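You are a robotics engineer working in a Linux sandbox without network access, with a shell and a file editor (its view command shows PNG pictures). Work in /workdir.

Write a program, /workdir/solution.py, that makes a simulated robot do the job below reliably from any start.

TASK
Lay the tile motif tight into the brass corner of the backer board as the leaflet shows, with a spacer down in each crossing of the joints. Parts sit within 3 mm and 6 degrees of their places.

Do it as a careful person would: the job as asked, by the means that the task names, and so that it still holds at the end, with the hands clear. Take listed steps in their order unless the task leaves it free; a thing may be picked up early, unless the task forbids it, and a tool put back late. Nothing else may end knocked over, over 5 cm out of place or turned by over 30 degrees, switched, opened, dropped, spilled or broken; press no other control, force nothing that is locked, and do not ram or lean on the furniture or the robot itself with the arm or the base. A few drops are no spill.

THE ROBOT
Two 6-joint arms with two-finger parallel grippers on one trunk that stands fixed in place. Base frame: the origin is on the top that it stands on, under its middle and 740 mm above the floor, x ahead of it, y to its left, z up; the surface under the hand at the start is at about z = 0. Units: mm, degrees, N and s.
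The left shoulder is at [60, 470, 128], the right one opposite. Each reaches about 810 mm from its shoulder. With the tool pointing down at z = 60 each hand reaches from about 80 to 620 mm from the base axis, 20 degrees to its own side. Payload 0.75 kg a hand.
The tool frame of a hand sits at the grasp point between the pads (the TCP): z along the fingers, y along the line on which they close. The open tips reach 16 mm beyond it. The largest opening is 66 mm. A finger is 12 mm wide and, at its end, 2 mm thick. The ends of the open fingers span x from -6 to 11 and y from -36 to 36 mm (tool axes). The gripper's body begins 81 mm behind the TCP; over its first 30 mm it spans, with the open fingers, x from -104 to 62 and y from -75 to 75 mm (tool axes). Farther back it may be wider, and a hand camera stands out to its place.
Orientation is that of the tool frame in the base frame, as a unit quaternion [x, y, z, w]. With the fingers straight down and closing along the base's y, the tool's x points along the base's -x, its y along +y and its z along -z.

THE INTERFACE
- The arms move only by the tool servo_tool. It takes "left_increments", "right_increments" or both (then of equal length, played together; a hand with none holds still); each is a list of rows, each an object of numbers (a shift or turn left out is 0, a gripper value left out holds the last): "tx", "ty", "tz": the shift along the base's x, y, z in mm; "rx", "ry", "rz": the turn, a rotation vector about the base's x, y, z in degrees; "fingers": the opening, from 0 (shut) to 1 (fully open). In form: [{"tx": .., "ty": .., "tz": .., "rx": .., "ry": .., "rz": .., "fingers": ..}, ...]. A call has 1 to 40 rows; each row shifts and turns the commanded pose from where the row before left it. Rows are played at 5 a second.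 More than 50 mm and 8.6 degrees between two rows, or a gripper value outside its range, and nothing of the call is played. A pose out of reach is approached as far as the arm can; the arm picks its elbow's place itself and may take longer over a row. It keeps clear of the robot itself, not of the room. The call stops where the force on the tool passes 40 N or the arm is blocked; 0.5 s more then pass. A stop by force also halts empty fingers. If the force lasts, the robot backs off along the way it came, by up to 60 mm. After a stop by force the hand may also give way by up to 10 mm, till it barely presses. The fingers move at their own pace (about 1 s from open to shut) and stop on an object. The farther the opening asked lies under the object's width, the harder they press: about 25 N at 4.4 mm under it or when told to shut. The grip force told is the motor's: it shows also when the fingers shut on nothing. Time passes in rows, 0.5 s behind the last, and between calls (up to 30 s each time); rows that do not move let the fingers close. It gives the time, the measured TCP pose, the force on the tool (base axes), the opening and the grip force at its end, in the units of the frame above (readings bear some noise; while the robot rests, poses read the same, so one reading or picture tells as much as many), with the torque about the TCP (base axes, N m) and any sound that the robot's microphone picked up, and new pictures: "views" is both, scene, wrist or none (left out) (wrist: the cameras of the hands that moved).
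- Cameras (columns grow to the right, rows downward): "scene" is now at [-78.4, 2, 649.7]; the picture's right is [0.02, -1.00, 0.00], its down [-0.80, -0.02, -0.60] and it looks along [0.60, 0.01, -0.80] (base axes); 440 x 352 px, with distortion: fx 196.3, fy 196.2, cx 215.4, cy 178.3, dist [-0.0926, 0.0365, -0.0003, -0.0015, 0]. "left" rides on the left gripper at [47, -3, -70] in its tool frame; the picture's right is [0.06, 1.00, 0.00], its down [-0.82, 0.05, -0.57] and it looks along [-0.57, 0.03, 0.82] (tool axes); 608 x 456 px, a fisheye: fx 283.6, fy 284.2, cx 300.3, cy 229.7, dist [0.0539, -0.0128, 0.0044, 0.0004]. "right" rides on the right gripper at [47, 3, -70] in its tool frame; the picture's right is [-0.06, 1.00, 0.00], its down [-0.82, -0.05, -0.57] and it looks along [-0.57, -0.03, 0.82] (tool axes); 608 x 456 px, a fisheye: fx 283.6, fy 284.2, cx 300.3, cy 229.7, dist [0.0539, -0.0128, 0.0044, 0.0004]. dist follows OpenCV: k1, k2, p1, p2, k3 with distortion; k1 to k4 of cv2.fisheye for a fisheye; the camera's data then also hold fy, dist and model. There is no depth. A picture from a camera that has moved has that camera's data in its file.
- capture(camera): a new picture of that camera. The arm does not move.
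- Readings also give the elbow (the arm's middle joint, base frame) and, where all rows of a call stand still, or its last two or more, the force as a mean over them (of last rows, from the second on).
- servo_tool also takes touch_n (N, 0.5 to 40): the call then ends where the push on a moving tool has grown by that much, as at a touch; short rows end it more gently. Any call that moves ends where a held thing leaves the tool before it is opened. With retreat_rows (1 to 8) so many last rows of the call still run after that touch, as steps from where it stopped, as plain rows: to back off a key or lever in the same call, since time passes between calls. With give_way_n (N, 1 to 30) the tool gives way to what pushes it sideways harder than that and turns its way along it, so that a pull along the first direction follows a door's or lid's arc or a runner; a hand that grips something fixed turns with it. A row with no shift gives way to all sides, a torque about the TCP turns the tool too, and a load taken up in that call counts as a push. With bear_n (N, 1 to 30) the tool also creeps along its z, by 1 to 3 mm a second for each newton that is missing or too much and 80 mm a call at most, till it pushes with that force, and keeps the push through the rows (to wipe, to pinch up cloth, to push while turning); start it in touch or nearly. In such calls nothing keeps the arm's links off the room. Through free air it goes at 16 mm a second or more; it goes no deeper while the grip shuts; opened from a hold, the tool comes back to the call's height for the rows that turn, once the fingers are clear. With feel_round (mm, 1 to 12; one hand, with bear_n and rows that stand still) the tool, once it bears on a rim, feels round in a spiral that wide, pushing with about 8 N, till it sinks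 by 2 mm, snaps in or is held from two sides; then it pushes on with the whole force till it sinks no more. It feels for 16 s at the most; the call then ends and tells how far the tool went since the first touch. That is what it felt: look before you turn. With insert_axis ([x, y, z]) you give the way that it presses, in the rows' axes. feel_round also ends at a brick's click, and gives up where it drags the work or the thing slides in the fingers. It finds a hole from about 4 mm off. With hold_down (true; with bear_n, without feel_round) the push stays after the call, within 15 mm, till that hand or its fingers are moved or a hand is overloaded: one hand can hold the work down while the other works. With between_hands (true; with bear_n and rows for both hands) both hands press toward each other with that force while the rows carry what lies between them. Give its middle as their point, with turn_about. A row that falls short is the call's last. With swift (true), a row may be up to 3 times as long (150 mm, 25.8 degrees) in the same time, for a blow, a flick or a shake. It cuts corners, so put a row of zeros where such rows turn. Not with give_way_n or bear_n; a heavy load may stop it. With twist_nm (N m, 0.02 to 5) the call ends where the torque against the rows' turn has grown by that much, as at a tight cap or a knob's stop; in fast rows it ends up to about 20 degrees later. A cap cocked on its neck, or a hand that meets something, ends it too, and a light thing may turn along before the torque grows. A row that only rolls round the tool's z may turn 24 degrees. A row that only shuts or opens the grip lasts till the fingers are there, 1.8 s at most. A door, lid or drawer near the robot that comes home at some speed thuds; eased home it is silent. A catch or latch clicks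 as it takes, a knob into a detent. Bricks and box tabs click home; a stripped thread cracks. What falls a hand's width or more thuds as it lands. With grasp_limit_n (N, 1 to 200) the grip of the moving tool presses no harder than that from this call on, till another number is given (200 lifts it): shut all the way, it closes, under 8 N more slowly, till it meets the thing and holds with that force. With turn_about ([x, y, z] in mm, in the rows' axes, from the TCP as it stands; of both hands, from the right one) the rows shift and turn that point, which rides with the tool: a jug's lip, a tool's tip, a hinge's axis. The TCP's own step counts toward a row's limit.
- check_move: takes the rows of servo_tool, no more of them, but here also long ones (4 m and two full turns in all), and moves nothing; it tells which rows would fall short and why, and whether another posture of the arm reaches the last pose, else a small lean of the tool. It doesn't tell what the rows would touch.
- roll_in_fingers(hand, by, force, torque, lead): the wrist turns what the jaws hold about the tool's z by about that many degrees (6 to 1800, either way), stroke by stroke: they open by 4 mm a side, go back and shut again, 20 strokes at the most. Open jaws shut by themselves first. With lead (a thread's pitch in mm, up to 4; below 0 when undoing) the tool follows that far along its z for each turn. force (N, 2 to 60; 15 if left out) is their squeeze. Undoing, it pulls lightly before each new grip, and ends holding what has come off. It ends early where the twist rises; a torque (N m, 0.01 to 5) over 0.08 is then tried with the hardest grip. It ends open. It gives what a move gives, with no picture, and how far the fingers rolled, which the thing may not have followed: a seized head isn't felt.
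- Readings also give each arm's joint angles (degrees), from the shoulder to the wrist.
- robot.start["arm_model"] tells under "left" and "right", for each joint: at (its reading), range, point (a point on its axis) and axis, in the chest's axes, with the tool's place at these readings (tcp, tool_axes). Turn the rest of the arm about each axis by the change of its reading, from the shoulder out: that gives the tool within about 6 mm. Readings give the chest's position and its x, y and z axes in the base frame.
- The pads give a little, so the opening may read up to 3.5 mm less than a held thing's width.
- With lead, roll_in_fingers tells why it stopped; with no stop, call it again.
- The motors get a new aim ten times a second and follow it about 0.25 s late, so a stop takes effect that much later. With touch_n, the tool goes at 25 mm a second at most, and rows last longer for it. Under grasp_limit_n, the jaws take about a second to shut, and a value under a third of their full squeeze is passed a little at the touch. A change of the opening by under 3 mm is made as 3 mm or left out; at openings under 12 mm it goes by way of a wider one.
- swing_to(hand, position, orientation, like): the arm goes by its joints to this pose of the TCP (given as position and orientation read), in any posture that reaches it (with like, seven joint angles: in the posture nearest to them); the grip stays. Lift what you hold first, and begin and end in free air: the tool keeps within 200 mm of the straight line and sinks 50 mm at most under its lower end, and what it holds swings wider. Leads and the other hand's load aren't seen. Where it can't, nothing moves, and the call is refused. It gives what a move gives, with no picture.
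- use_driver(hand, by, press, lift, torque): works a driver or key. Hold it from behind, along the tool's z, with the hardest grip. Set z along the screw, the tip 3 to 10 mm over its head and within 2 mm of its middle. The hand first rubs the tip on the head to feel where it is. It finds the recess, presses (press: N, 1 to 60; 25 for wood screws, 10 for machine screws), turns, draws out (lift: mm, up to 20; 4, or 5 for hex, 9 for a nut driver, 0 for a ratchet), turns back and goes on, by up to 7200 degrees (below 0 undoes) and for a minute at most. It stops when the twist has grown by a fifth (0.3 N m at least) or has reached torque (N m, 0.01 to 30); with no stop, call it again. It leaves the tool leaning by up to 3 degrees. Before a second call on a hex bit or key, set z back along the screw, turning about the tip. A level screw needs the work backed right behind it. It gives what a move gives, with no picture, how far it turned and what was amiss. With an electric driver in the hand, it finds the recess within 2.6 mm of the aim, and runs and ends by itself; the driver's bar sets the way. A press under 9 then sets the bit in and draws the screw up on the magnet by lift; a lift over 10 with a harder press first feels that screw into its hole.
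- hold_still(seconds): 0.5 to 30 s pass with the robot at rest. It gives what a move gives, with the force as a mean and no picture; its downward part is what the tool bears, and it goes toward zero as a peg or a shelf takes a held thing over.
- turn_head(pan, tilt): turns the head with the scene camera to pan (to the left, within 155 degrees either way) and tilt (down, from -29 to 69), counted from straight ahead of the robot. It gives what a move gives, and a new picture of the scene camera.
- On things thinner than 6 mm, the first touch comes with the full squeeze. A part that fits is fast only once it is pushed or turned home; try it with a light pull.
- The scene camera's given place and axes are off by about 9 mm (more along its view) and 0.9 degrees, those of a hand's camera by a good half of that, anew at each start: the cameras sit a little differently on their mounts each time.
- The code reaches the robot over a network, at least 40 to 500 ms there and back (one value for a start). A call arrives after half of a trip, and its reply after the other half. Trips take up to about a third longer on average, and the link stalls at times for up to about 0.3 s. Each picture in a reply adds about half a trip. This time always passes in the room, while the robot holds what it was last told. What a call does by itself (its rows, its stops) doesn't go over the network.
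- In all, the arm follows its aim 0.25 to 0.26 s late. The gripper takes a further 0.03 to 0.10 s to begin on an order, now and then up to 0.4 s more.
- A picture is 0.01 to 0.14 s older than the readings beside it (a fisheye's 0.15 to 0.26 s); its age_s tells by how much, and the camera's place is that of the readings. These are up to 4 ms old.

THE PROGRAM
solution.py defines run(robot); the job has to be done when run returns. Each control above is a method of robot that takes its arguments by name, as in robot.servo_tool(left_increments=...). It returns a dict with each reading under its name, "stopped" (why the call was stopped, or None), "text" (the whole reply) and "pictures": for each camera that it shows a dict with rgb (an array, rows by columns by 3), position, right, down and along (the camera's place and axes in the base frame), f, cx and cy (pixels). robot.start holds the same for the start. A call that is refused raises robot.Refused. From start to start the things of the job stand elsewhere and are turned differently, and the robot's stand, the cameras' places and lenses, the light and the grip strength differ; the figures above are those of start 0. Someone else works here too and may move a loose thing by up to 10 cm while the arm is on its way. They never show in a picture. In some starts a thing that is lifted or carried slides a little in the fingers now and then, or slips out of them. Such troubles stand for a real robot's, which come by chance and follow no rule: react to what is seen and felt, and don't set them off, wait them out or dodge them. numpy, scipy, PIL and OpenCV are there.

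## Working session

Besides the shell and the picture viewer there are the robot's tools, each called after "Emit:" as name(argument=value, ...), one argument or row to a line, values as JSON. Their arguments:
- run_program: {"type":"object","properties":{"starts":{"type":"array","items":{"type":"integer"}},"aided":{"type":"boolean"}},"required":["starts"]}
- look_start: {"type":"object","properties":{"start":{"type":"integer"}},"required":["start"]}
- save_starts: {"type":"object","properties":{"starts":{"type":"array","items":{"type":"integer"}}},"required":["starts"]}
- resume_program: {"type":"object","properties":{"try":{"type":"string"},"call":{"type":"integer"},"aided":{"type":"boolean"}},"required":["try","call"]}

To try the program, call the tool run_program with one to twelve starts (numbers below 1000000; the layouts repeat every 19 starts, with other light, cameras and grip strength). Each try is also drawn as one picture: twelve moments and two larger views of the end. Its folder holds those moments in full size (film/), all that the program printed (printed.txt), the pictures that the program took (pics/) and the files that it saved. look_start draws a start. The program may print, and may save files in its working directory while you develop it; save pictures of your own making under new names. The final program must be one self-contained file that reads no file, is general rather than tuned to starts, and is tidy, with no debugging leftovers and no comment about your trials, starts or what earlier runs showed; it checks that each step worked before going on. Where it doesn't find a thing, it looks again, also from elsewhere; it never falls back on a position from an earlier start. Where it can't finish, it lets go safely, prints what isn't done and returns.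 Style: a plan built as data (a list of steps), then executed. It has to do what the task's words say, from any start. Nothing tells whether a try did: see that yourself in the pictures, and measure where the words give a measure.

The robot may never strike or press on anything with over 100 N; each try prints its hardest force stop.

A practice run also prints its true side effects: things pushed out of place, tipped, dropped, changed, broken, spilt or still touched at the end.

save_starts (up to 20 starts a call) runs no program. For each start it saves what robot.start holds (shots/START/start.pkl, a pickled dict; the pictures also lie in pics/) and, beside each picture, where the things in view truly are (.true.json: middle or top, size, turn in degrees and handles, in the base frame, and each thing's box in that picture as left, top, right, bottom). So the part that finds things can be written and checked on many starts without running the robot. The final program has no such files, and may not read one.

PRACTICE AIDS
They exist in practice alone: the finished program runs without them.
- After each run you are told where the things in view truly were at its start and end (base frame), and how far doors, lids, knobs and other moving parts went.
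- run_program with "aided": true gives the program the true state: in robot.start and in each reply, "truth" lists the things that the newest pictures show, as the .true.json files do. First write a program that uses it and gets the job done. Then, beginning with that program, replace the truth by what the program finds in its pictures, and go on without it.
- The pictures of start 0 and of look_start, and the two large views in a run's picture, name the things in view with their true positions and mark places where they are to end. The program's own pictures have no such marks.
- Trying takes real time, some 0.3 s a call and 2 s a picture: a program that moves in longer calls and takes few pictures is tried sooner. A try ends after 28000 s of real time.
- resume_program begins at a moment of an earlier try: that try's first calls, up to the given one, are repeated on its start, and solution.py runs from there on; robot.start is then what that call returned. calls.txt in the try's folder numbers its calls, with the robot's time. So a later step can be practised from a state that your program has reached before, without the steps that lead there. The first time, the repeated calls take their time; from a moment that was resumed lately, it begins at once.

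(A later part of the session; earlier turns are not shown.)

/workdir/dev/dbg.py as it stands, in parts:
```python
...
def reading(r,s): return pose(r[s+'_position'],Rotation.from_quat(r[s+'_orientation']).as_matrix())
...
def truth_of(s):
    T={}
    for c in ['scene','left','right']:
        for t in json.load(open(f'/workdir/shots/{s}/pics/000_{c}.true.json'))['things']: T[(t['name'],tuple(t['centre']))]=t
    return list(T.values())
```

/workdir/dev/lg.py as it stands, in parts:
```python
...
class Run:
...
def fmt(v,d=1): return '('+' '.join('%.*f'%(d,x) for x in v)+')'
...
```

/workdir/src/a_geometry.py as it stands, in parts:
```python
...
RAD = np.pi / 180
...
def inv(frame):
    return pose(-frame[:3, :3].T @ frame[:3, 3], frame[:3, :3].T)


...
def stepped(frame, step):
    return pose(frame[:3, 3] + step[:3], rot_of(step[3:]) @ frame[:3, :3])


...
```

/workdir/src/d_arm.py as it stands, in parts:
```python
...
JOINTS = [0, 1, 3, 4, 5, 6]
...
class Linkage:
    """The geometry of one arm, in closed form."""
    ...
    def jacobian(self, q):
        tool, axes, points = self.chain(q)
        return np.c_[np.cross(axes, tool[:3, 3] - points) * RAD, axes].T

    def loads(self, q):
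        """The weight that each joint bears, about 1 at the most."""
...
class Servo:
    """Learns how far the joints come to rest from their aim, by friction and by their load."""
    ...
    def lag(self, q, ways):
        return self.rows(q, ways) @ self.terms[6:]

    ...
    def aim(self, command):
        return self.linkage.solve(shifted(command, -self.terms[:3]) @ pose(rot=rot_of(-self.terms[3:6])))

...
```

View /workdir/view/a.png

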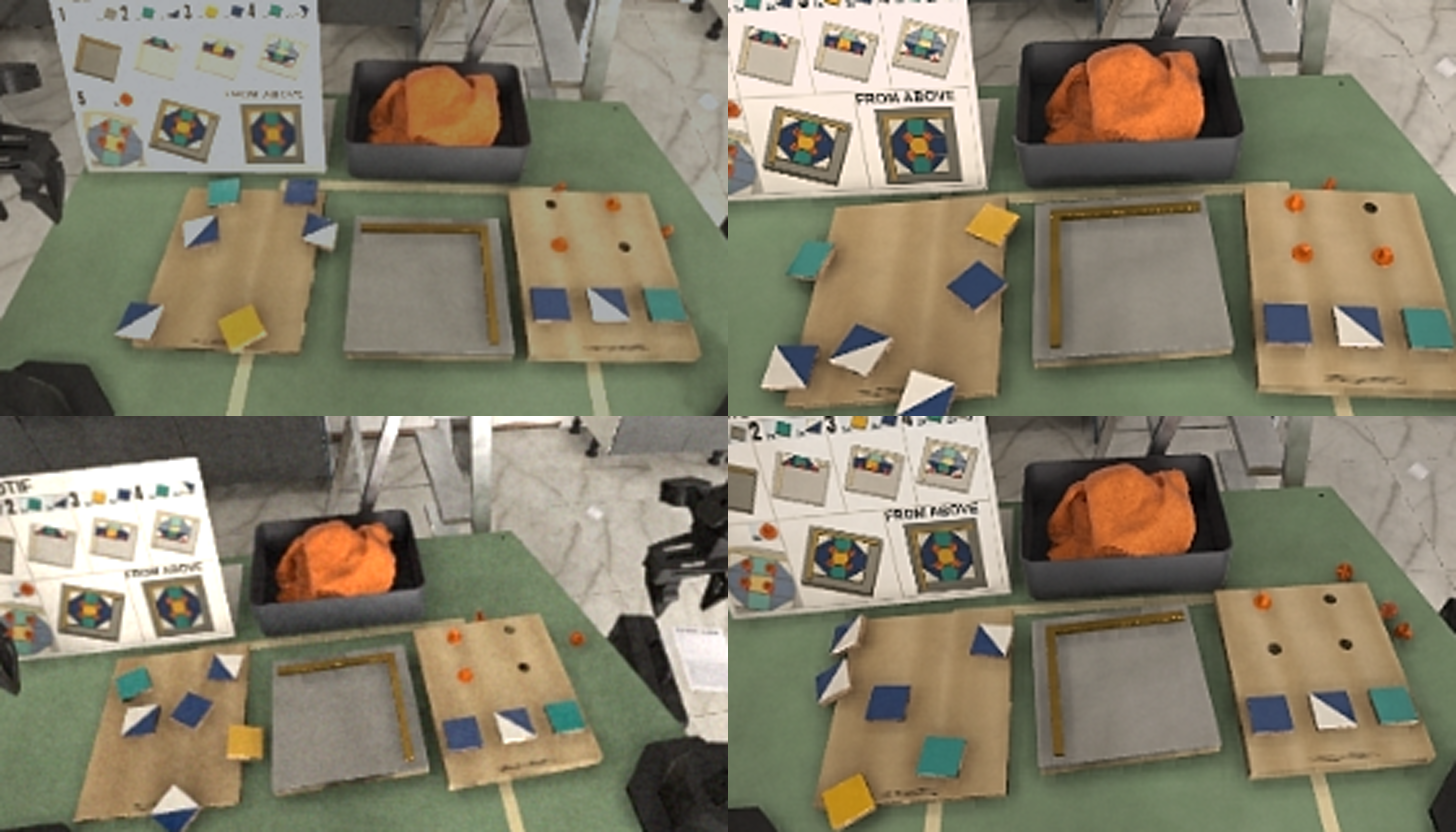

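```bash
cd /workdir; cat > dev/q1.py <<'E'
exec(open('/workdir/dev/lg.py').read().split('if __name__')[0])
for r in ('008:0','008:1','008:6','008:10'):
    R=Run(r);seen={}
    for n,l in R.calls.items():
        for t in l['r'].get('truth') or []:
            if isinstance(t,dict) and (('tile' not in t['name']) or 'leaflet' in t['name']): seen.setdefault(t['name'],t)
    print(r)
    for k,t in seen.items(): print('  ',{a:b for a,b in t.items() if a!='box'})
for s in range(19):
    print(s,[(t['name'][:6],[int(x) for x in t.get('centre',t.get('top'))],int(t.get('yaw',0))) for t in truth_of(s) if 'size' not in t or 'backer' in t['name']])
E
python3 dev/q1.py 2>&1 | cut -c1-260
```

```text
008:0
   {'name': 'backer board', 'centre': [302.0, -24.0, 18.0], 'size': [220.0, 220.0, 36.0], 'yaw': -179.0, 'tilt': 0, 'foot_top_z': [0.0, 36.0]}
   {'name': 'spacer parts board', 'centre': [335.0, -270.0, 12.0], 'size': [230.0, 280.0, 24.0], 'yaw': -89.0, 'tilt': 0, 'foot_top_z': [0.0, 24.0]}
   {'name': 'tile leaflet', 'centre': [614.0, 364.0, 133.0], 'size': [420.0, 193.0, 265.0], 'yaw': -89.0, 'tilt': 0, 'foot_top_z': [0.0, 265.0]}
   {'name': 'cabinet jack release button', 'centre': [200.0, 714.0, 85.0], 'handles': [[200.0, 711.0, 85.0]], 'moves': 'slides', 'axis': [0.0, 1.0, 0.0], 'now': -0.0, 'shut_open': [0.0, 3.0]}
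   {'name': 'orange t-shirt', 'centre': [624.0, -41.0, 50.0], 'corners': [[704.0, 54.0, 9.0], [578.0, 77.0, 14.0], [536.0, -127.0, 72.0], [719.0, -144.0, 19.0]], 'top_z': 145.0, 'own_corners': [[723.0, -84.0, 6.0], [690.0, -66.0, 5.0], [720.0, -1.0, 35.0], [72
   {'name': 'workwear tub', 'centre': [620.0, -35.0, 43.0], 'size': [300.0, 225.0, 85.0], 'yaw': -90.0, 'tilt': 0, 'foot_top_z': [0.0, 85.0]}
008:1
   {'name': 'backer board', 'centre': [354.0, -21.0, 18.0], 'size': [220.0, 220.0, 36.0], 'yaw': -89.0, 'tilt': 0, 'foot_top_z': [0.0, 36.0]}
   {'name': 'spacer parts board', 'centre': [326.0, -283.0, 12.0], 'size': [230.0, 280.0, 24.0], 'yaw': -96.0, 'tilt': 0, 'foot_top_z': [0.0, 24.0]}
   {'name': 'tile leaflet', 'centre': [607.0, 371.0, 133.0], 'size': [420.0, 193.0, 265.0], 'yaw': -90.0, 'tilt': 0, 'foot_top_z': [0.0, 265.0]}
   {'name': 'orange t-shirt', 'centre': [624.0, -41.0, 50.0], 'corners': [[704.0, 54.0, 9.0], [578.0, 77.0, 14.0], [536.0, -127.0, 72.0], [719.0, -144.0, 19.0]], 'top_z': 145.0, 'own_corners': [[723.0, -84.0, 6.0], [690.0, -66.0, 5.0], [720.0, -1.0, 35.0], [72
   {'name': 'workwear tub', 'centre': [620.0, -35.0, 43.0], 'size': [300.0, 225.0, 85.0], 'yaw': -90.0, 'tilt': 0, 'foot_top_z': [0.0, 85.0]}
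008:6
   {'name': 'backer board', 'centre': [278.0, 23.0, 18.0], 'size': [220.0, 220.0, 36.0], 'yaw': -179.0, 'tilt': 0, 'foot_top_z': [0.0, 36.0]}
   {'name': 'spacer parts board', 'centre': [283.0, -224.0, 12.0], 'size': [230.0, 280.0, 24.0], 'yaw': -88.0, 'tilt': 0, 'foot_top_z': [0.0, 24.0]}
   {'name': 'tile leaflet', 'centre': [565.0, 420.0, 133.0], 'size': [420.0, 193.0, 265.0], 'yaw': -90.0, 'tilt': 0, 'foot_top_z': [0.0, 265.0]}
   {'name': 'orange t-shirt', 'centre': [574.0, 9.0, 50.0], 'corners': [[654.0, 104.0, 9.0], [528.0, 127.0, 14.0], [486.0, -77.0, 72.0], [669.0, -94.0, 19.0]], 'top_z': 145.0, 'own_corners': [[673.0, -34.0, 6.0], [640.0, -16.0, 5.0], [670.0, 49.0, 35.0], [670.
   {'name': 'workwear tub', 'centre': [570.0, 15.0, 43.0], 'size': [300.0, 225.0, 85.0], 'yaw': -90.0, 'tilt': 0, 'foot_top_z': [0.0, 85.0]}
008:10
   {'name': 'backer board', 'centre': [302.0, -13.0, 18.0], 'size': [220.0, 220.0, 36.0], 'yaw': -86.0, 'tilt': 0, 'foot_top_z': [0.0, 36.0]}
   {'name': 'spacer parts board', 'centre': [300.0, -275.0, 12.0], 'size': [230.0, 280.0, 24.0], 'yaw': -90.0, 'tilt': 0, 'foot_top_z': [0.0, 24.0]}
   {'name': 'tile leaflet', 'centre': [565.0, 354.0, 133.0], 'size': [420.0, 193.0, 265.0], 'yaw': -88.0, 'tilt': 0, 'foot_top_z': [0.0, 265.0]}
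   {'name': 'orange t-shirt', 'centre': [574.0, -41.0, 50.0], 'corners': [[654.0, 54.0, 9.0], [528.0, 77.0, 14.0], [486.0, -127.0, 72.0], [669.0, -144.0, 19.0]], 'top_z': 145.0, 'own_corners': [[673.0, -84.0, 6.0], [640.0, -66.0, 5.0], [670.0, -1.0, 35.0], [67
   {'name': 'workwear tub', 'centre': [570.0, -35.0, 43.0], 'size': [300.0, 225.0, 85.0], 'yaw': -90.0, 'tilt': 0, 'foot_top_z': [0.0, 85.0]}
0 [('backer', [302, -24, 18], -179)]
1 [('backer', [354, -21, 18], -89)]
2 [('backer', [340, -15, 18], -90)]
3 [('backer', [306, 43, 18], -95)]
4 [('backer', [318, -81, 18], -89)]
5 [('backer', [322, -6, 18], -87)]
6 [('backer', [278, 23, 18], -179)]
7 [('backer', [369, -18, 18], -89)]
8 [('backer', [347, 47, 18], 91)]
9 [('backer', [286, 28, 18], -94), ('orange', [574, 9, 50], 0)]
10 [('backer', [302, -13, 18], -86)]
11 [('backer', [314, 18, 18], -89)]
12 [('backer', [298, 19, 18], -89), ('orange', [624, 9, 50], 0)]
13 [('backer', [340, 85, 18], -90)]
14 [('backer', [340, -15, 18], -90)]
15 [('backer', [240, -23, 18], -91)]
16 [('backer', [348, -20, 18], -93)]
17 [('backer', [372, -21, 18], -93)]
18 [('backer', [303, 76, 18], -176)]
```

```bash
cd /workdir; python3 dev/lg.py tr 008:1 12 24; python3 dev/lg.py tr 008:6 178 186;  python3 dev/lg.py tr 008:6 298 330
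```

```text
12 l cruise r7 o66.0 g0 F(-5 2 -2) tip(-323.7 86.0 164.7) B75/75 te/l(-392.9 49.3 18.4) y-19.5 t16.5 55/55
13 l cruise r12 o66.0 g0 F(4 -4 0) tip(-375.2 -98.6 63.5) B0/0 co/l(-378.7 -98.9 21.2) y-2.9 t0.3 130/134
14 l take_tile r5 o66.0 g0 F(-1 -1 3) tip(-378.8 -99.6 31.1) B0/0 co/l(-379.0 -99.1 20.9) y-2.9 t0.4 163/168
15 l close_on r6 o66.0 g0 F(0 -1 3) 
16 l close_on r2 o48.8 g33 F(-0 -2 8) 
17 l close_on r7 o48.8 g33 F(1 -1 -5) tip(-380.0 -100.2 47.5) B0/0 co/l(-379.6 -100.5 54.2) y-2.9 t0.4 152/159
18 l cruise r19 o48.8 g33 F(2 -2 2) tip(-43.4 49.0 59.3) B54/64 co/l(-43.6 48.6 65.9) y-0.1 t0.4 137/159
19 l reach r6 o48.8 g34 F(1 -3 1) tip(-43.0 50.0 46.6) B51/67 co/l(-43.4 49.5 53.2) y-0.1 t1.3 137/159
20 l reach r3 o48.8 g33 F(3 -3 2) tip(-44.7 49.2 39.0) B47/68 co/l(-45.0 48.9 45.5) y0.0 t1.3 137/159
21 l reach r3 o48.8 g33 F(-4 6 -2) tip(-44.2 49.1 41.6) B44/69 co/l(-43.8 51.6 45.8) y0.1 t1.3 131/154
22 l reach r3 o48.8 g33 F(-2 5 -2) tip(-44.7 46.8 45.3) B48/66 co/l(-44.9 46.3 51.8) y-0.2 t0.6 136/159
23 l reach r3 o48.8 g33 F(1 -4 0) tip(-44.6 48.3 41.7) B52/71 co/l(-44.2 50.8 45.9) y0.2 t0.8 132/155
24 l reach r3 o48.8 g33 F(-4 6 -3) tip(-44.8 46.1 47.1) B45/54 co/l(-45.0 45.7 53.7) y0.1 t0.1 138/159
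   !! a corner part does not get to its place
178 r let_go r2 o53.1 g0 F(-1 1 0) 
179 r let_go r8 o53.1 g0 F(-1 -2 -4) tip(55.1 -6.4 52.2) B73/75 bl/l(54.8 -5.4 35.1) y1.8 t0.4 112/118
180 r cruise r6 o66.0 g0 F(-0 -3 0) tip(56.6 -1.1 52.3) B81/81 bl/b(54.3 -5.6 36.0) y2.1 t0.0 98/120
181 r push_tile r5 o66.0 g0 F(1 5 2) 
182 r push_tile r3 o65.9 g0 F(1 7 5) 
183 r push_tile r3 o66.0 g0 F(-0 0 0) 
184 r push_tile r3 o65.9 g0 F(1 6 4) 
185 r push_tile r3 o66.0 g0 F(-3 -10 -2) tip(56.0 -3.5 39.8) B81/81 bl/b(54.3 -5.6 36.0) y2.1 t0.0 98/120
   !! a finger does not get down behind a tile
186 r recover r6 o66.0 g0 F(-0 -1 -4) 
298 l push_tile r5 o57.9 g0 F(-2 1 -5) tip(54.0 -54.0 53.7) B89/156 co/b(53.3 -54.0 36.0) y-0.1 t0.0 157/162
299 l cruise r15 o57.9 g0 F(-2 0 -4) 
300 r cruise r14 o36.0 g0 F(-5 -8 0) tip(-30.2 184.9 60.3) B0/0 sp/l(-31.7 197.3 23.7) y-2.1 t0.5 33/33 m0.80
301 r take_spac r4 o24.0 g0 F(1 2 3) tip(-31.5 192.4 42.6) B0/0 sp/l(-31.8 197.5 23.6) y-1.1 t0.4 33/33 m0.80
302 r close_on r5 o24.0 g0 F(2 4 1) 
303 r close_on r2 o10.7 g22 F(1 2 2) 
304 r close_on r6 o10.7 g21 F(-1 -1 -4) tip(-31.9 198.9 63.2) B0/0 sp/r(-32.0 197.5 57.7) y-9.4 t6.4 47/55 m0.95
305 r cruise r10 o10.7 g22 F(-2 -2 0) tip(-28.9 25.7 73.6) B84/86 sp/r(-25.9 26.1 68.4) y41.2 t3.8 55/60 m0.99
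306 r reach r12 o10.7 g22 F(-3 -10 -1) tip(-29.5 29.2 61.9) B71/112 sp/r(-27.6 27.4 56.4) y-35.4 t7.3 40/56 m0.89
307 r reach r8 o10.7 g22 F(3 9 -1) tip(-21.9 34.6 52.7) B63/74 sp/r(-19.0 34.8 47.3) y2.0 t2.1 54/60 m1.02
308 r reach r5 o10.7 g22 F(-3 -8 -1) tip(-29.4 27.1 50.3) B61/68 sp/r(-26.8 27.1 44.8) y5.3 t1.1 53/58 m1.00
309 r reach r4 o10.7 g22 F(-3 -9 -0) tip(-29.6 28.6 51.0) B61/70 sp/r(-26.5 28.5 45.7) y-3.5 t1.3 52/56 m0.99
310 r reach r3 o10.7 g22 F(4 9 -1) tip(-30.5 27.5 50.4) B63/72 sp/r(-27.5 27.6 45.0) y-0.0 t0.6 51/56 m1.00
311 r reach r4 o10.7 g22 F(-0 5 6) tip(-30.1 27.3 48.1) B58/68 sp/r(-26.8 27.3 42.8) y-3.0 t0.6 51/59 m0.99
312 r reach r3 o10.7 g22 F(-2 -4 -3) tip(-32.2 26.3 52.2) B61/66 sp/r(-29.2 26.5 47.1) y6.2 t2.7 50/58 m0.99
313 r reach r3 o10.7 g22 F(-2 -7 -1) tip(-29.7 26.7 50.2) B48/71 sp/r(-26.1 26.7 45.3) y-7.1 t3.3 45/58 m0.98
314 r reach r4 o10.7 g22 F(4 9 -1) tip(-29.5 26.2 50.9) B48/71 sp/r(-26.2 26.3 45.9) y9.7 t3.0 51/61 m1.00
315 r reach r5 o10.7 g23 F(-2 -10 1) tip(-29.7 27.4 52.0) B50/70 sp/r(-26.8 27.2 46.8) y-2.4 t2.0 49/60 m0.99
316 r reach r3 o10.7 g22 F(2 10 -0) tip(-30.6 26.8 51.1) B48/70 sp/r(-27.8 26.7 45.8) y2.1 t0.5 52/61 m1.01
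317 r reach r4 o10.7 g22 F(-6 -11 5) tip(-30.0 26.9 48.7) B45/68 sp/r(-26.7 26.6 43.8) y-2.2 t0.9 51/56 m1.00
318 r reach r3 o10.7 g22 F(-1 -8 -1) tip(-30.4 25.5 51.2) B51/73 sp/r(-27.2 25.5 46.0) y-3.2 t2.3 47/58 m1.00
319 r reach r4 o10.7 g22 F(4 8 -1) tip(-29.5 27.1 49.4) B47/69 sp/r(-26.4 27.2 44.2) y-1.4 t0.1 49/60 m1.00
320 r reach r3 o10.7 g22 F(-2 -4 -4) tip(-30.3 27.8 49.5) B51/69 sp/r(-27.4 28.1 44.2) y-0.2 t1.3 51/59 m1.02
321 r reach r3 o10.7 g22 F(-0 -0 -2) tip(-30.6 26.7 51.1) B49/70 sp/r(-27.3 26.8 46.2) y2.2 t0.5 51/59 m1.01
322 r reach r4 o10.7 g22 F(-4 -9 8) tip(-32.2 25.6 48.8) B46/67 sp/r(-28.8 25.7 44.0) y-2.0 t0.3 51/58 m1.01
323 r reach r3 o10.7 g22 F(3 9 -1) tip(-31.3 26.5 50.3) B50/70 sp/r(-27.9 26.6 45.5) y1.6 t0.5 52/59 m1.02
324 r reach r4 o10.7 g22 F(-4 -8 7) tip(-32.6 25.6 48.7) B48/67 sp/r(-29.1 25.7 43.9) y-1.0 t0.5 51/59 m1.01
325 r reach r3 o10.7 g22 F(0 1 -0) tip(-31.4 27.6 48.9) B50/68 sp/r(-28.0 27.7 44.1) y1.9 t0.7 54/58 m1.02
326 r reach r3 o10.7 g22 F(0 -2 -0) tip(-31.0 26.0 50.5) B50/66 sp/r(-27.7 26.0 45.7) y-2.5 t0.8 52/60 m1.00
327 r reach r4 o10.7 g22 F(-1 4 11) tip(-30.5 25.0 48.6) B49/70 sp/r(-27.2 25.0 43.7) y5.2 t1.4 51/57 m1.02
   !! a spacer does not go into its crossing
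328 r recover r6 o10.7 g22 F(-1 -1 -4) 
329 r cruise r10 o10.7 g22 F(5 5 0) tip(-31.5 245.7 68.0) B39/45 sp/r(-27.7 245.6 62.4) y1.4 t37.5 42/55 m0.80
330 r reach r8 o10.7 g22 F(5 5 -1) tip(-29.1 247.5 43.8) B20/25 sp/r(-26.0 247.1 39.3) y-38.1 t26.5 37/60 m0.78
```

```bash
cd /workdir; cat > dev/q3.py <<'E'
exec(open('/workdir/dev/lg.py').read().split('if __name__')[0])
def table(name):
    R=Run(name);L={d:Linkage(R.start,d) for d in('left','right')};S={d:Servo(L[d]) for d in L}
    cmd={d:reading(R.start,d) for d in L};q={d:np.array(R.start[d+'_joint angles'])[JOINTS] for d in L};out=[]
    for n,l in R.calls.items():
        if l['name']!='servo_tool': continue
        d=[k for k in l['kw'] if 'incr' in k][0].split('_')[0];r=l['r'];c0=cmd[d];aims=[S[d].aim(c0)]
        for row in l['kw'][d+'_increments']:
            cmd[d]=stepped(cmd[d],np.array([row[a] for a in('tx','ty','tz','rx','ry','rz')]));aims.append(S[d].aim(cmd[d]))
        q1=np.array(r[d+'_joint angles'])[JOINTS]
        out.append(dict(n=n,d=d,aims=np.array(aims),q0=q[d],q1=q1,F=np.array(r[d+'_wrist_force']),M=np.array(r[d+'_moment']),L=L[d],S=S[d],stack=l['stack'],stopped=r['stopped'],t=r['time_s'],cmd=cmd[d],read=reading(r,d),text=r['text']))
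        q[d]=q1
        if r['stopped'] or 'out of reach' in r['text']: cmd[d]=reading(r,d)
    return out
if __name__=='__main__':
  for o in table(sys.argv[1]):
    if int(sys.argv[2])<=o['n']<=int(sys.argv[3]):
        print(o['n'],'daim',fmt(o['aims'][-1]-o['aims'][0],2),'dq',fmt(o['q1']-o['q0'],2),'lag',fmt(o['aims'][-1]-o['q1']-o['S'].lag(o['q1'],np.zeros(6)),2),'F',fmt(o['F'],0))
  print(o['S'].lag(o['q1'],np.ones(6))-o['S'].lag(o['q1'],np.zeros(6)))
E
python3 dev/q3.py 008:1 18 24; python3 dev/q3.py 008:6 306 327
```

```text
18 daim (15.56 54.33 -81.61 -0.29 14.54 -75.02) dq (15.60 54.10 -81.90 0.10 14.40 -75.10) lag (-0.20 1.67 -0.09 -0.20 -0.17 0.14) F (2 -2 2)
19 daim (-0.12 -0.49 3.20 0.30 -3.66 0.70) dq (-0.30 0.00 2.50 0.30 -3.20 0.50) lag (-0.02 1.18 0.61 -0.20 -0.64 0.34) F (1 -3 1)
20 daim (0.26 -0.05 0.57 -0.35 -0.48 0.26) dq (0.00 0.00 1.40 -0.10 -1.30 0.40) lag (0.25 1.12 -0.22 -0.45 0.18 0.21) F (3 -3 2)
21 daim (0.01 0.02 -1.33 0.33 0.92 -0.00) dq (0.00 0.10 -0.50 0.10 0.60 0.00) lag (0.26 1.04 -1.06 -0.21 0.51 0.20) F (-4 6 -2)
22 daim (0.44 0.02 -0.56 -0.78 1.35 -0.00) dq (0.50 0.00 -0.70 -0.80 1.40 0.00) lag (0.20 1.06 -0.92 -0.18 0.45 0.20) F (-2 5 -2)
23 daim (-0.62 0.01 1.36 0.57 -1.69 0.01) dq (-0.40 0.00 0.70 0.70 -1.10 0.00) lag (-0.01 1.07 -0.26 -0.31 -0.14 0.20) F (1 -4 0)
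24 daim (0.54 0.00 -1.34 -0.34 1.71 -0.01) dq (0.30 0.00 -1.20 -0.20 1.70 0.00) lag (0.23 1.08 -0.40 -0.45 -0.13 0.20) F (-4 6 -3)
[ 0.12  1.38  0.44  0.12  0.20  0.17]
306 daim (5.16 10.04 -11.63 -12.89 17.69 48.30) dq (5.20 10.00 -11.50 -12.60 17.70 48.00) lag (-0.02 0.95 -0.16 -0.31 -0.32 -0.00) F (-3 -10 -1)
307 daim (-1.33 -12.17 19.62 0.16 -21.90 -29.85) dq (-1.30 -10.20 18.70 0.00 -21.60 -29.90) lag (-0.05 -1.16 0.76 -0.18 -0.60 0.05) F (3 9 -1)
308 daim (-1.37 4.84 -6.05 3.47 3.21 -2.29) dq (-1.10 2.60 -4.60 2.80 2.30 -1.80) lag (-0.33 1.13 -0.69 0.49 0.31 -0.44) F (-3 -8 -1)
309 daim (0.53 1.99 -3.80 0.49 4.94 3.83) dq (0.20 2.10 -4.00 0.70 5.40 3.40) lag (0.00 1.05 -0.49 0.28 -0.15 -0.01) F (-3 -9 -0)
310 daim (0.19 -3.31 3.37 -1.84 -3.25 -1.93) dq (0.20 -1.00 2.20 -1.40 -2.90 -1.70) lag (-0.01 -1.28 0.67 -0.16 -0.50 -0.24) F (4 9 -1)
311 daim (-0.30 0.68 1.74 -0.74 -2.49 1.81) dq (0.10 -0.70 2.00 -1.10 -2.40 2.00) lag (-0.41 0.09 0.42 0.21 -0.58 -0.43) F (-0 5 6)
312 daim (0.04 -0.68 -1.47 0.01 0.99 -3.61) dq (-0.10 0.00 -0.70 0.10 0.50 -3.90) lag (-0.27 -0.59 -0.35 0.12 -0.10 -0.15) F (-2 -4 -3)
313 daim (-0.51 3.28 -3.58 3.41 4.13 2.87) dq (-0.50 1.70 -3.60 3.40 4.20 2.50) lag (-0.28 1.01 -0.33 0.12 -0.17 0.22) F (-2 -7 -1)
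314 daim (0.66 -5.39 7.34 -3.61 -7.84 -2.85) dq (0.30 -3.20 6.40 -3.20 -7.70 -2.30) lag (0.08 -1.23 0.61 -0.29 -0.30 -0.32) F (4 9 -1)
315 daim (1.02 6.56 -8.61 -0.00 10.90 7.02) dq (1.10 4.40 -7.80 -0.30 10.60 6.40) lag (-0.00 1.00 -0.20 0.02 -0.02 0.29) F (-2 -10 1)
316 daim (-1.23 -3.44 2.57 1.96 -3.35 -3.42) dq (-0.90 -1.10 1.60 1.60 -2.70 -2.70) lag (-0.33 -1.35 0.77 0.37 -0.66 -0.43) F (2 10 -0)
317 daim (0.00 3.85 -1.97 0.09 1.45 2.46) dq (0.00 0.60 -0.70 0.40 0.80 1.80) lag (-0.33 1.90 -0.51 0.06 -0.01 0.23) F (-6 -11 5)
318 daim (0.52 -1.55 -0.00 -0.93 0.17 -2.54) dq (0.30 0.10 -0.50 -0.80 0.40 -1.90) lag (-0.11 0.25 -0.01 -0.07 -0.24 -0.41) F (-1 -8 -1)
319 daim (-0.00 -3.78 5.64 -1.74 -5.70 -0.02) dq (0.00 -2.40 5.10 -1.60 -5.70 -0.10) lag (-0.12 -1.17 0.53 -0.21 -0.24 -0.33) F (4 8 -1)
320 daim (-0.40 0.52 -1.07 0.61 0.00 -2.04) dq (-0.20 -0.10 0.00 0.30 0.00 -2.10) lag (-0.31 -0.55 -0.54 0.10 -0.23 -0.27) F (-2 -4 -4)
321 daim (-0.13 -0.05 -0.25 0.46 0.00 -0.56) dq (-0.10 0.00 -0.30 0.30 0.10 -0.20) lag (-0.34 -0.60 -0.48 0.26 -0.33 -0.63) F (-0 -0 -2)
322 daim (-0.04 3.37 -0.56 0.08 0.63 2.92) dq (0.00 0.80 -0.90 -0.20 0.60 2.40) lag (-0.38 1.98 -0.15 0.55 -0.30 -0.10) F (-4 -9 8)
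323 daim (-0.14 -4.18 2.19 -0.09 -1.66 -2.09) dq (-0.20 -0.80 0.90 0.50 -0.90 -2.00) lag (-0.32 -1.41 1.14 -0.05 -1.07 -0.19) F (3 9 -1)
324 daim (0.46 4.12 -2.02 -0.37 1.50 2.15) dq (0.20 0.90 -0.90 -0.70 0.90 1.70) lag (-0.06 1.82 0.02 0.28 -0.47 0.26) F (-4 -8 7)
325 daim (0.34 -1.57 -0.38 -0.46 1.01 -1.63) dq (0.20 0.00 -0.10 0.00 0.80 -1.20) lag (0.08 0.25 -0.26 -0.17 -0.26 -0.17) F (0 1 -0)
326 daim (0.31 0.03 0.01 -0.79 0.16 3.28) dq (0.40 -0.10 0.00 -0.90 0.10 3.10) lag (-0.01 0.38 -0.25 -0.07 -0.20 0.01) F (0 -2 -0)
327 daim (-0.75 -0.04 2.68 0.67 -3.04 -2.48) dq (-0.30 -0.60 1.50 0.10 -2.40 -2.50) lag (-0.46 0.92 0.93 0.50 -0.83 0.03) F (-1 4 11)
[ 0.12  1.19  0.44  0.12  0.20  0.17]
```

```bash
cd /workdir; cat > dev/q4.py <<'E'
exec(open('/workdir/dev/q3.py').read().split("if __name__=='__main__':\n  for o")[0])
for name,d in(('008:6','right'),('008:6','left'),('008:1','left')):
    T=[o for o in table(name) if o['d']==d]
    k=[i for i,o in enumerate(T) if o['stopped']]
    if k: T=T[:k[0]]
    X=[];Y=[];Js=[]
    for o in T:
        J=o['L'].jacobian(o['q1']);tau=(J[:3].T@o['F'])/RAD/1000+J[3:].T@o['M']
        Ji=np.linalg.inv(J);R=o['cmd'][:3,:3]
        X.append(np.c_[Ji[:,:3],Ji[:,3:]@R,np.diag(tau),np.diag(o['L'].loads(o['q1']))[:,1:5]]);Y.append(o['aims'][-1]-o['q1']);Js.append(J);o['tau']=tau
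    X=np.array(X);Y=np.array(Y);A=X.reshape(-1,X.shape[2]);y=Y.ravel();w=np.ones(len(y))
    for it in range(5):
        x=np.linalg.lstsq(A*w[:,None],y*w,None)[0];e=y-A@x;w=1/np.sqrt(1+(e/.3)**2)
    E=e.reshape(-1,6);C=np.array([J@v for J,v in zip(Js,E)])
    print(name,d,len(T),fmt(x,2));print(' joint sd',fmt(E.std(0),2),'cart sd',fmt(C.std(0),2))
    mv=np.array([np.abs(o['aims'][-1]-o['aims'][0]).max()>1e-3 for o in T])
    print(' diff sd moving',fmt(np.diff(C,axis=0)[mv[1:]].std(0),2),'still',fmt(np.diff(C,axis=0)[~mv[1:]].std(0),2))
    print(np.corrcoef(C.T))
    if name=='008:1' or d=='right':
        for o,c,e in zip(T,C,E):
            if (18<=o['n']<=24 and name=='008:1') or (306<=o['n']<=327): print(o['n'],'r',len(o['aims'])-1,'cart',fmt(c),'joint',fmt(e,2),'step',fmt(o['L'].jacobian(o['q1'])@(o['aims'][-1]-o['aims'][0])))
E
python3 dev/q4.py
```

```text
008:6 right 176 (0.26 -0.18 -0.46 -0.12 0.08 0.01 -0.14 -0.01 -0.23 -0.01 0.11 -1.74 -1.04 -0.46 -0.56 -0.45)
 joint sd (0.17 0.80 0.27 0.18 0.26 0.26) cart sd (1.16 1.31 6.48 0.67 0.50 0.21)
 diff sd moving (1.63 2.05 11.14 1.12 0.80 0.31) still (0.69 1.10 1.63 0.18 0.18 0.17)
[[ 1.00  0.22  0.37  0.46 -0.37 -0.20]
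 [ 0.22  1.00  0.54  0.57 -0.43  0.36]
 [ 0.37  0.54  1.00  0.95 -0.82  0.14]
 [ 0.46  0.57  0.95  1.00 -0.79  0.12]
 [-0.37 -0.43 -0.82 -0.79  1.00 -0.05]
 [-0.20  0.36  0.14  0.12 -0.05  1.00]]
306 r 12 cart (1.0 -1.0 -6.3 -0.6 0.0 0.2) joint (-0.09 0.62 0.21 -0.20 -0.28 -0.08) step (-2.8 -4.2 -5.9 2.4 -19.4 -42.1)
307 r 8 cart (-0.1 2.7 13.5 1.5 -0.7 0.2) joint (0.15 -1.53 0.02 -0.18 -0.15 0.05) step (-13.3 -14.7 6.5 -0.2 -0.8 34.8)
308 r 5 cart (1.2 -2.2 -6.2 -0.8 0.7 -0.3) joint (-0.32 0.76 -0.24 0.48 0.40 -0.39) step (8.7 8.8 -15.7 -1.6 3.1 -1.9)
309 r 4 cart (-0.7 -0.2 -6.3 -0.4 0.5 -0.2) joint (-0.04 0.69 -0.04 0.29 -0.10 0.06) step (-2.9 1.4 1.0 -1.1 0.5 -5.1)
310 r 3 cart (0.2 3.0 15.5 1.6 -0.7 0.2) joint (0.14 -1.65 -0.09 -0.16 -0.05 -0.03) step (0.8 -1.4 14.6 1.5 -2.1 3.9)
311 r 4 cart (1.6 2.9 5.1 0.8 -0.1 0.2) joint (-0.14 -0.31 -0.47 0.21 -0.23 -0.39) step (2.1 -2.3 -13.9 0.5 -0.1 -0.6)
312 r 3 cart (1.8 -0.1 8.4 0.9 -0.2 -0.2) joint (-0.22 -0.95 -0.01 0.12 0.07 -0.06) step (2.1 4.6 13.8 -0.4 -0.6 2.9)
313 r 3 cart (1.6 -1.8 -6.1 -0.5 0.3 -0.5) joint (-0.28 0.65 0.04 0.12 -0.07 0.21) step (-3.5 -1.0 -15.2 -1.3 3.6 -5.9)
314 r 4 cart (0.1 3.0 15.7 1.4 -0.9 0.4) joint (0.21 -1.60 -0.21 -0.30 0.16 -0.18) step (-3.9 -1.8 15.2 2.9 -3.7 7.9)
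315 r 5 cart (0.0 -1.9 -6.6 -0.7 0.3 -0.3) joint (-0.09 0.63 0.17 0.05 0.02 0.23) step (-2.8 -0.0 -13.9 -4.9 0.4 -10.0)
316 r 3 cart (0.2 3.0 15.5 1.8 -0.3 0.3) joint (-0.04 -1.73 -0.10 0.38 -0.18 -0.45) step (3.1 -1.1 15.2 3.1 1.0 2.5)
317 r 4 cart (1.6 -1.6 -12.3 -1.1 0.5 -0.4) joint (-0.26 1.51 -0.26 0.08 -0.00 0.15) step (0.6 0.0 -24.3 -2.1 0.8 -2.9)
318 r 3 cart (1.7 -2.0 -0.6 -0.2 0.0 0.1) joint (-0.25 -0.12 0.34 -0.05 -0.15 -0.34) step (-0.9 2.9 15.2 -0.0 -1.2 3.1)
319 r 4 cart (1.5 1.6 14.7 1.3 -0.7 0.1) joint (-0.02 -1.53 -0.15 -0.20 0.19 -0.17) step (-1.2 -4.2 7.0 2.8 -1.6 3.1)
320 r 3 cart (2.4 1.2 9.0 1.0 -0.3 -0.0) joint (-0.24 -0.90 -0.19 0.11 -0.07 -0.23) step (3.1 3.2 0.3 -0.2 0.3 1.2)
321 r 3 cart (2.4 2.8 10.8 1.3 -0.3 0.3) joint (-0.24 -0.96 -0.46 0.27 -0.10 -0.62) step (0.2 0.9 1.2 0.2 0.3 0.2)
322 r 4 cart (1.3 -1.1 -13.4 -0.9 0.9 -0.4) joint (-0.37 1.58 -0.27 0.55 -0.23 -0.13) step (-0.6 -3.5 -27.4 -1.9 1.1 -3.0)
323 r 3 cart (1.3 1.7 14.0 1.8 -0.6 0.3) joint (-0.11 -1.78 0.40 -0.05 -0.62 -0.13) step (-0.1 -0.9 26.2 2.5 -1.0 2.5)
324 r 4 cart (-1.1 -0.0 -12.8 -0.7 0.7 -0.3) joint (-0.01 1.42 -0.03 0.29 -0.39 0.34) step (-1.5 1.7 -26.0 -2.5 0.6 -2.0)
325 r 3 cart (-0.2 3.3 3.9 0.4 -0.3 0.4) joint (0.20 -0.12 -0.49 -0.17 0.01 -0.17) step (-0.6 1.4 16.4 0.1 -0.9 1.6)
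326 r 3 cart (0.8 1.5 1.8 0.3 -0.1 -0.1) joint (-0.01 0.01 -0.34 -0.05 0.03 0.10) step (-0.4 0.4 0.7 1.0 -0.7 -2.4)
327 r 4 cart (0.3 1.6 -4.0 0.3 0.5 -0.2) joint (-0.17 0.50 -0.20 0.50 -0.50 0.01) step (0.6 -5.5 -14.2 -0.6 1.1 2.5)
008:6 left 201 (1.08 -0.62 -2.01 -0.15 -0.09 -0.08 -0.21 -0.40 -0.24 0.19 0.07 -0.33 -1.06 -0.37 -0.28 -0.07)
 joint sd (0.16 0.62 0.30 0.15 0.29 0.26) cart sd (1.24 1.34 5.06 0.55 0.42 0.20)
 diff sd moving (1.68 2.05 8.87 0.99 0.75 0.27) still (1.04 1.39 3.23 0.41 0.28 0.14)
[[ 1.00 -0.25  0.36 -0.42 -0.26  0.22]
 [-0.25  1.00 -0.60  0.65  0.41  0.08]
 [ 0.36 -0.60  1.00 -0.93 -0.81  0.07]
 [-0.42  0.65 -0.93  1.00  0.77 -0.02]
 [-0.26  0.41 -0.81  0.77  1.00 -0.11]
 [ 0.22  0.08  0.07 -0.02 -0.11  1.00]]
008:1 left 96 (0.57 -1.04 -4.36 -0.37 -0.03 -0.03 -0.09 -0.16 -0.21 -0.05 0.07 -1.61 -1.03 -0.41 -0.36 -0.02)
 joint sd (0.15 0.68 0.36 0.18 0.32 0.27) cart sd (1.06 1.22 5.45 0.52 0.46 0.20)
 diff sd moving (1.43 1.75 8.22 0.79 0.77 0.21) still (0.80 1.59 3.39 0.42 0.22 0.11)
[[ 1.00 -0.14  0.20 -0.17 -0.13  0.26]
 [-0.14  1.00 -0.29  0.36  0.28  0.27]
 [ 0.20 -0.29  1.00 -0.90 -0.82  0.18]
 [-0.17  0.36 -0.90  1.00  0.79 -0.05]
 [-0.13  0.28 -0.82  0.79  1.00 -0.16]
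 [ 0.26  0.27  0.18 -0.05 -0.16  1.00]]
18 r 19 cart (2.2 1.5 -3.4 0.1 0.2 0.2) joint (-0.30 0.28 0.11 0.07 -0.24 -0.10) step (5.9 -288.0 -86.3 8.4 -5.5 -84.7)
19 r 6 cart (-0.3 1.0 -2.4 -0.1 0.0 -0.0) joint (-0.07 -0.21 0.84 0.07 -0.72 0.05) step (-1.0 0.3 -11.8 -1.1 -0.1 0.0)
20 r 3 cart (-0.1 -0.4 3.4 -0.1 -0.3 -0.1) joint (0.09 -0.30 -0.05 -0.19 0.11 -0.04) step (-1.6 -0.4 -2.2 0.1 -0.2 -0.2)
21 r 3 cart (-1.6 -0.5 0.4 0.1 0.1 -0.2) joint (0.15 0.01 -0.12 0.07 0.30 -0.08) step (0.6 -2.8 6.6 -0.5 0.0 0.3)
22 r 3 cart (-0.7 0.3 0.1 0.1 0.2 0.0) joint (0.03 0.02 -0.07 0.08 0.26 -0.01) step (-2.2 0.7 3.1 1.1 -0.3 -0.3)
23 r 3 cart (0.8 -0.6 2.4 -0.4 -0.2 -0.0) joint (-0.03 -0.24 0.02 -0.03 -0.21 -0.00) step (2.8 2.7 -7.5 -0.6 0.4 0.3)
24 r 3 cart (-1.1 1.0 -4.2 0.4 0.1 -0.2) joint (0.09 0.12 0.60 -0.17 -0.34 0.01) step (-3.0 -2.4 7.1 0.5 -0.2 -0.2)
```

```bash
cd /workdir; python3 dev/lg.py crop 008:1@20,21,22,23 008:0@38,39; python3 - <<'E'
import sys;sys.argv=['']
exec(open('/workdir/dev/lg.py').read().split('if __name__')[0])
R=Run('008:1')
for n in range(17,25):
    st=R.states[n][-1]['state'];a=st['arms']['left'];t=[t for t in st['things'] if t[3]=='left'][0];L=inv(a['pose'])@t[2]
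    print(n,fmt(L[:3,3]),fmt(L[:3,2]/RAD),fmt(a['q'],0))
E
```

```text
17 (2.7 0.2 9.6) (-11.7 -0.2 -56.1) (42 -12 138 -14 61 133)
18 (2.7 0.2 9.7) (-11.2 0.1 -56.2) (57 42 56 -14 76 58)
19 (2.7 0.2 9.8) (-11.3 0.3 -56.2) (57 42 58 -13 73 58)
20 (2.6 0.3 9.9) (-11.0 0.3 -56.2) (57 42 60 -13 71 59)
21 (0.3 -0.5 12.7) (-11.6 0.4 -56.1) (57 42 59 -13 72 59)
22 (2.7 0.3 9.8) (-11.3 0.2 -56.2) (58 42 58 -14 73 59)
23 (0.3 -0.5 12.7) (-11.5 0.2 -56.1) (57 42 59 -13 72 59)
24 (2.7 0.2 9.8) (-11.3 0.2 -56.2) (58 42 58 -14 74 59)
```

View /workdir/view/a.png

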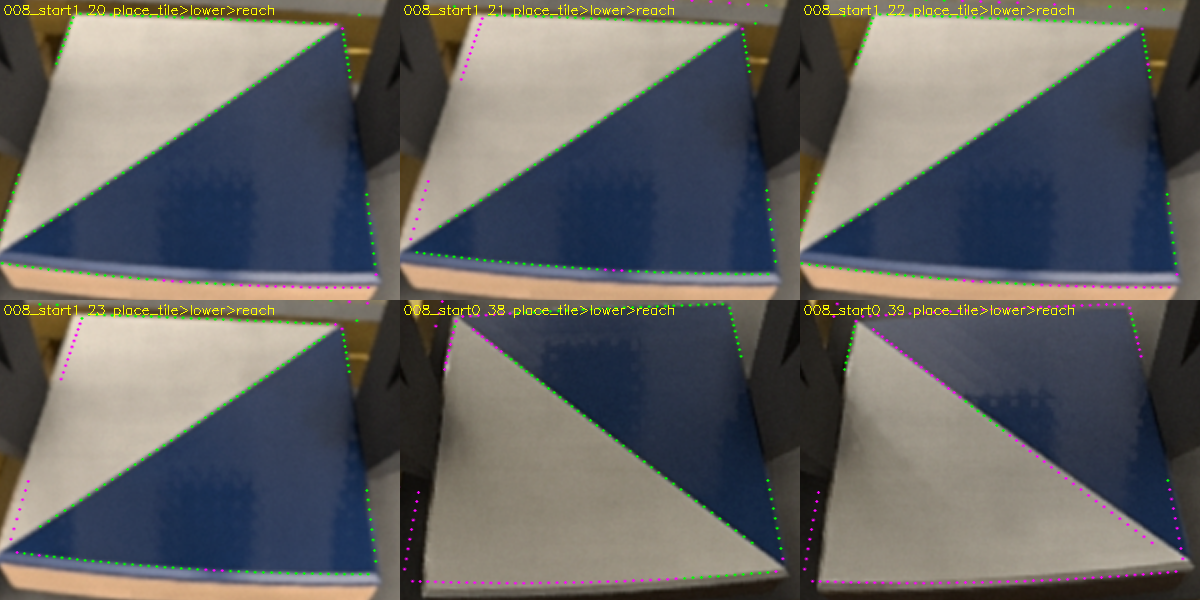

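```bash
cd /workdir; time python3 dev/t6.py 008:6@298; time python3 dev/t6.py 008:10@71; python3 dev/lg.py crop 008:6@129,296,310,316,320,305
```

```text
backer far         n  3173 d  0.07 z  0.09  mad 0.09
backer graze       n  2652 d  0.03 z  0.08  mad 0.09
glint tile far     n    10 d  2.36 z  1.21  mad 1.00
glint tile graze   n    23 d  1.22 z  1.74  mad 0.77
glint tile near    n   329 d -0.97 z  1.63  mad 0.37
railend far        n   141 d  0.18 z  0.67  mad 0.19
railend graze      n     4 d -0.43 z -0.39  mad 2.03
railin far         n   445 d  0.24 z  0.35  mad 0.30
railin near        n   985 d -0.28 z  0.04  mad 0.16
railout far        n  1354 d -0.06 z  0.43  mad 0.17
railout graze      n  2043 d  0.21 z  0.16  mad 0.12
tile far           n  4733 d -0.04 z -0.17  mad 0.20
tile graze         n  4770 d -0.47 z  0.33  mad 0.11
tile near          n  7937 d  0.08 z  1.11  mad 0.26
{'px yellow': np.float64(-0.01), 'px grey': np.float64(0.21), 'px blue': np.float64(0.0), 'px white': np.float64(0.04), 'px teal': np.float64(-0.07)}
(53.3 2.0) (54.3 1.0) 0.1
(-52.7 3.7) (-53.4 2.1) -0.0
(-52.8 53.0) (-53.3 53.1) 0.1
(-0.6 2.1) (-0.6 1.4) -0.2
(-1.4 53.0) (-0.5 53.3) -0.0
(-53.3 -53.3) (-53.4 -53.6) 0.1
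(54.3 52.9) (54.4 53.0) 0.0
(-1.9 -54.2) (-0.9 -54.4) 0.0
backer far         n   623 d  0.02 z  0.03  mad 0.07
backer graze       n   715 d -0.01 z  0.07  mad 0.08
railend graze      n    41 d  0.30 z  0.35  mad 0.07
railin near        n   299 d  0.01 z  0.00  mad 0.10
railout far        n   858 d -0.21 z  0.47  mad 0.14
railout graze      n   429 d  0.10 z  0.00  mad 0.07
tile far           n    87 d  0.09 z -0.21  mad 0.05
tile graze         n   220 d -0.09 z -0.05  mad 0.07
tile near          n   495 d -0.02 z  0.34  mad 0.12
{'px yellow': np.float64(-0.03), 'px grey': np.float64(0.04), 'px blue': np.float64(-0.12), 'px white': np.float64(-0.03)}
(-53.0 52.8) (-53.0 52.8) 0.1
real	0m5.442s
user	0m5.455s
sys	0m0.132s

real	0m1.206s
user	0m1.313s
sys	0m0.056s
```

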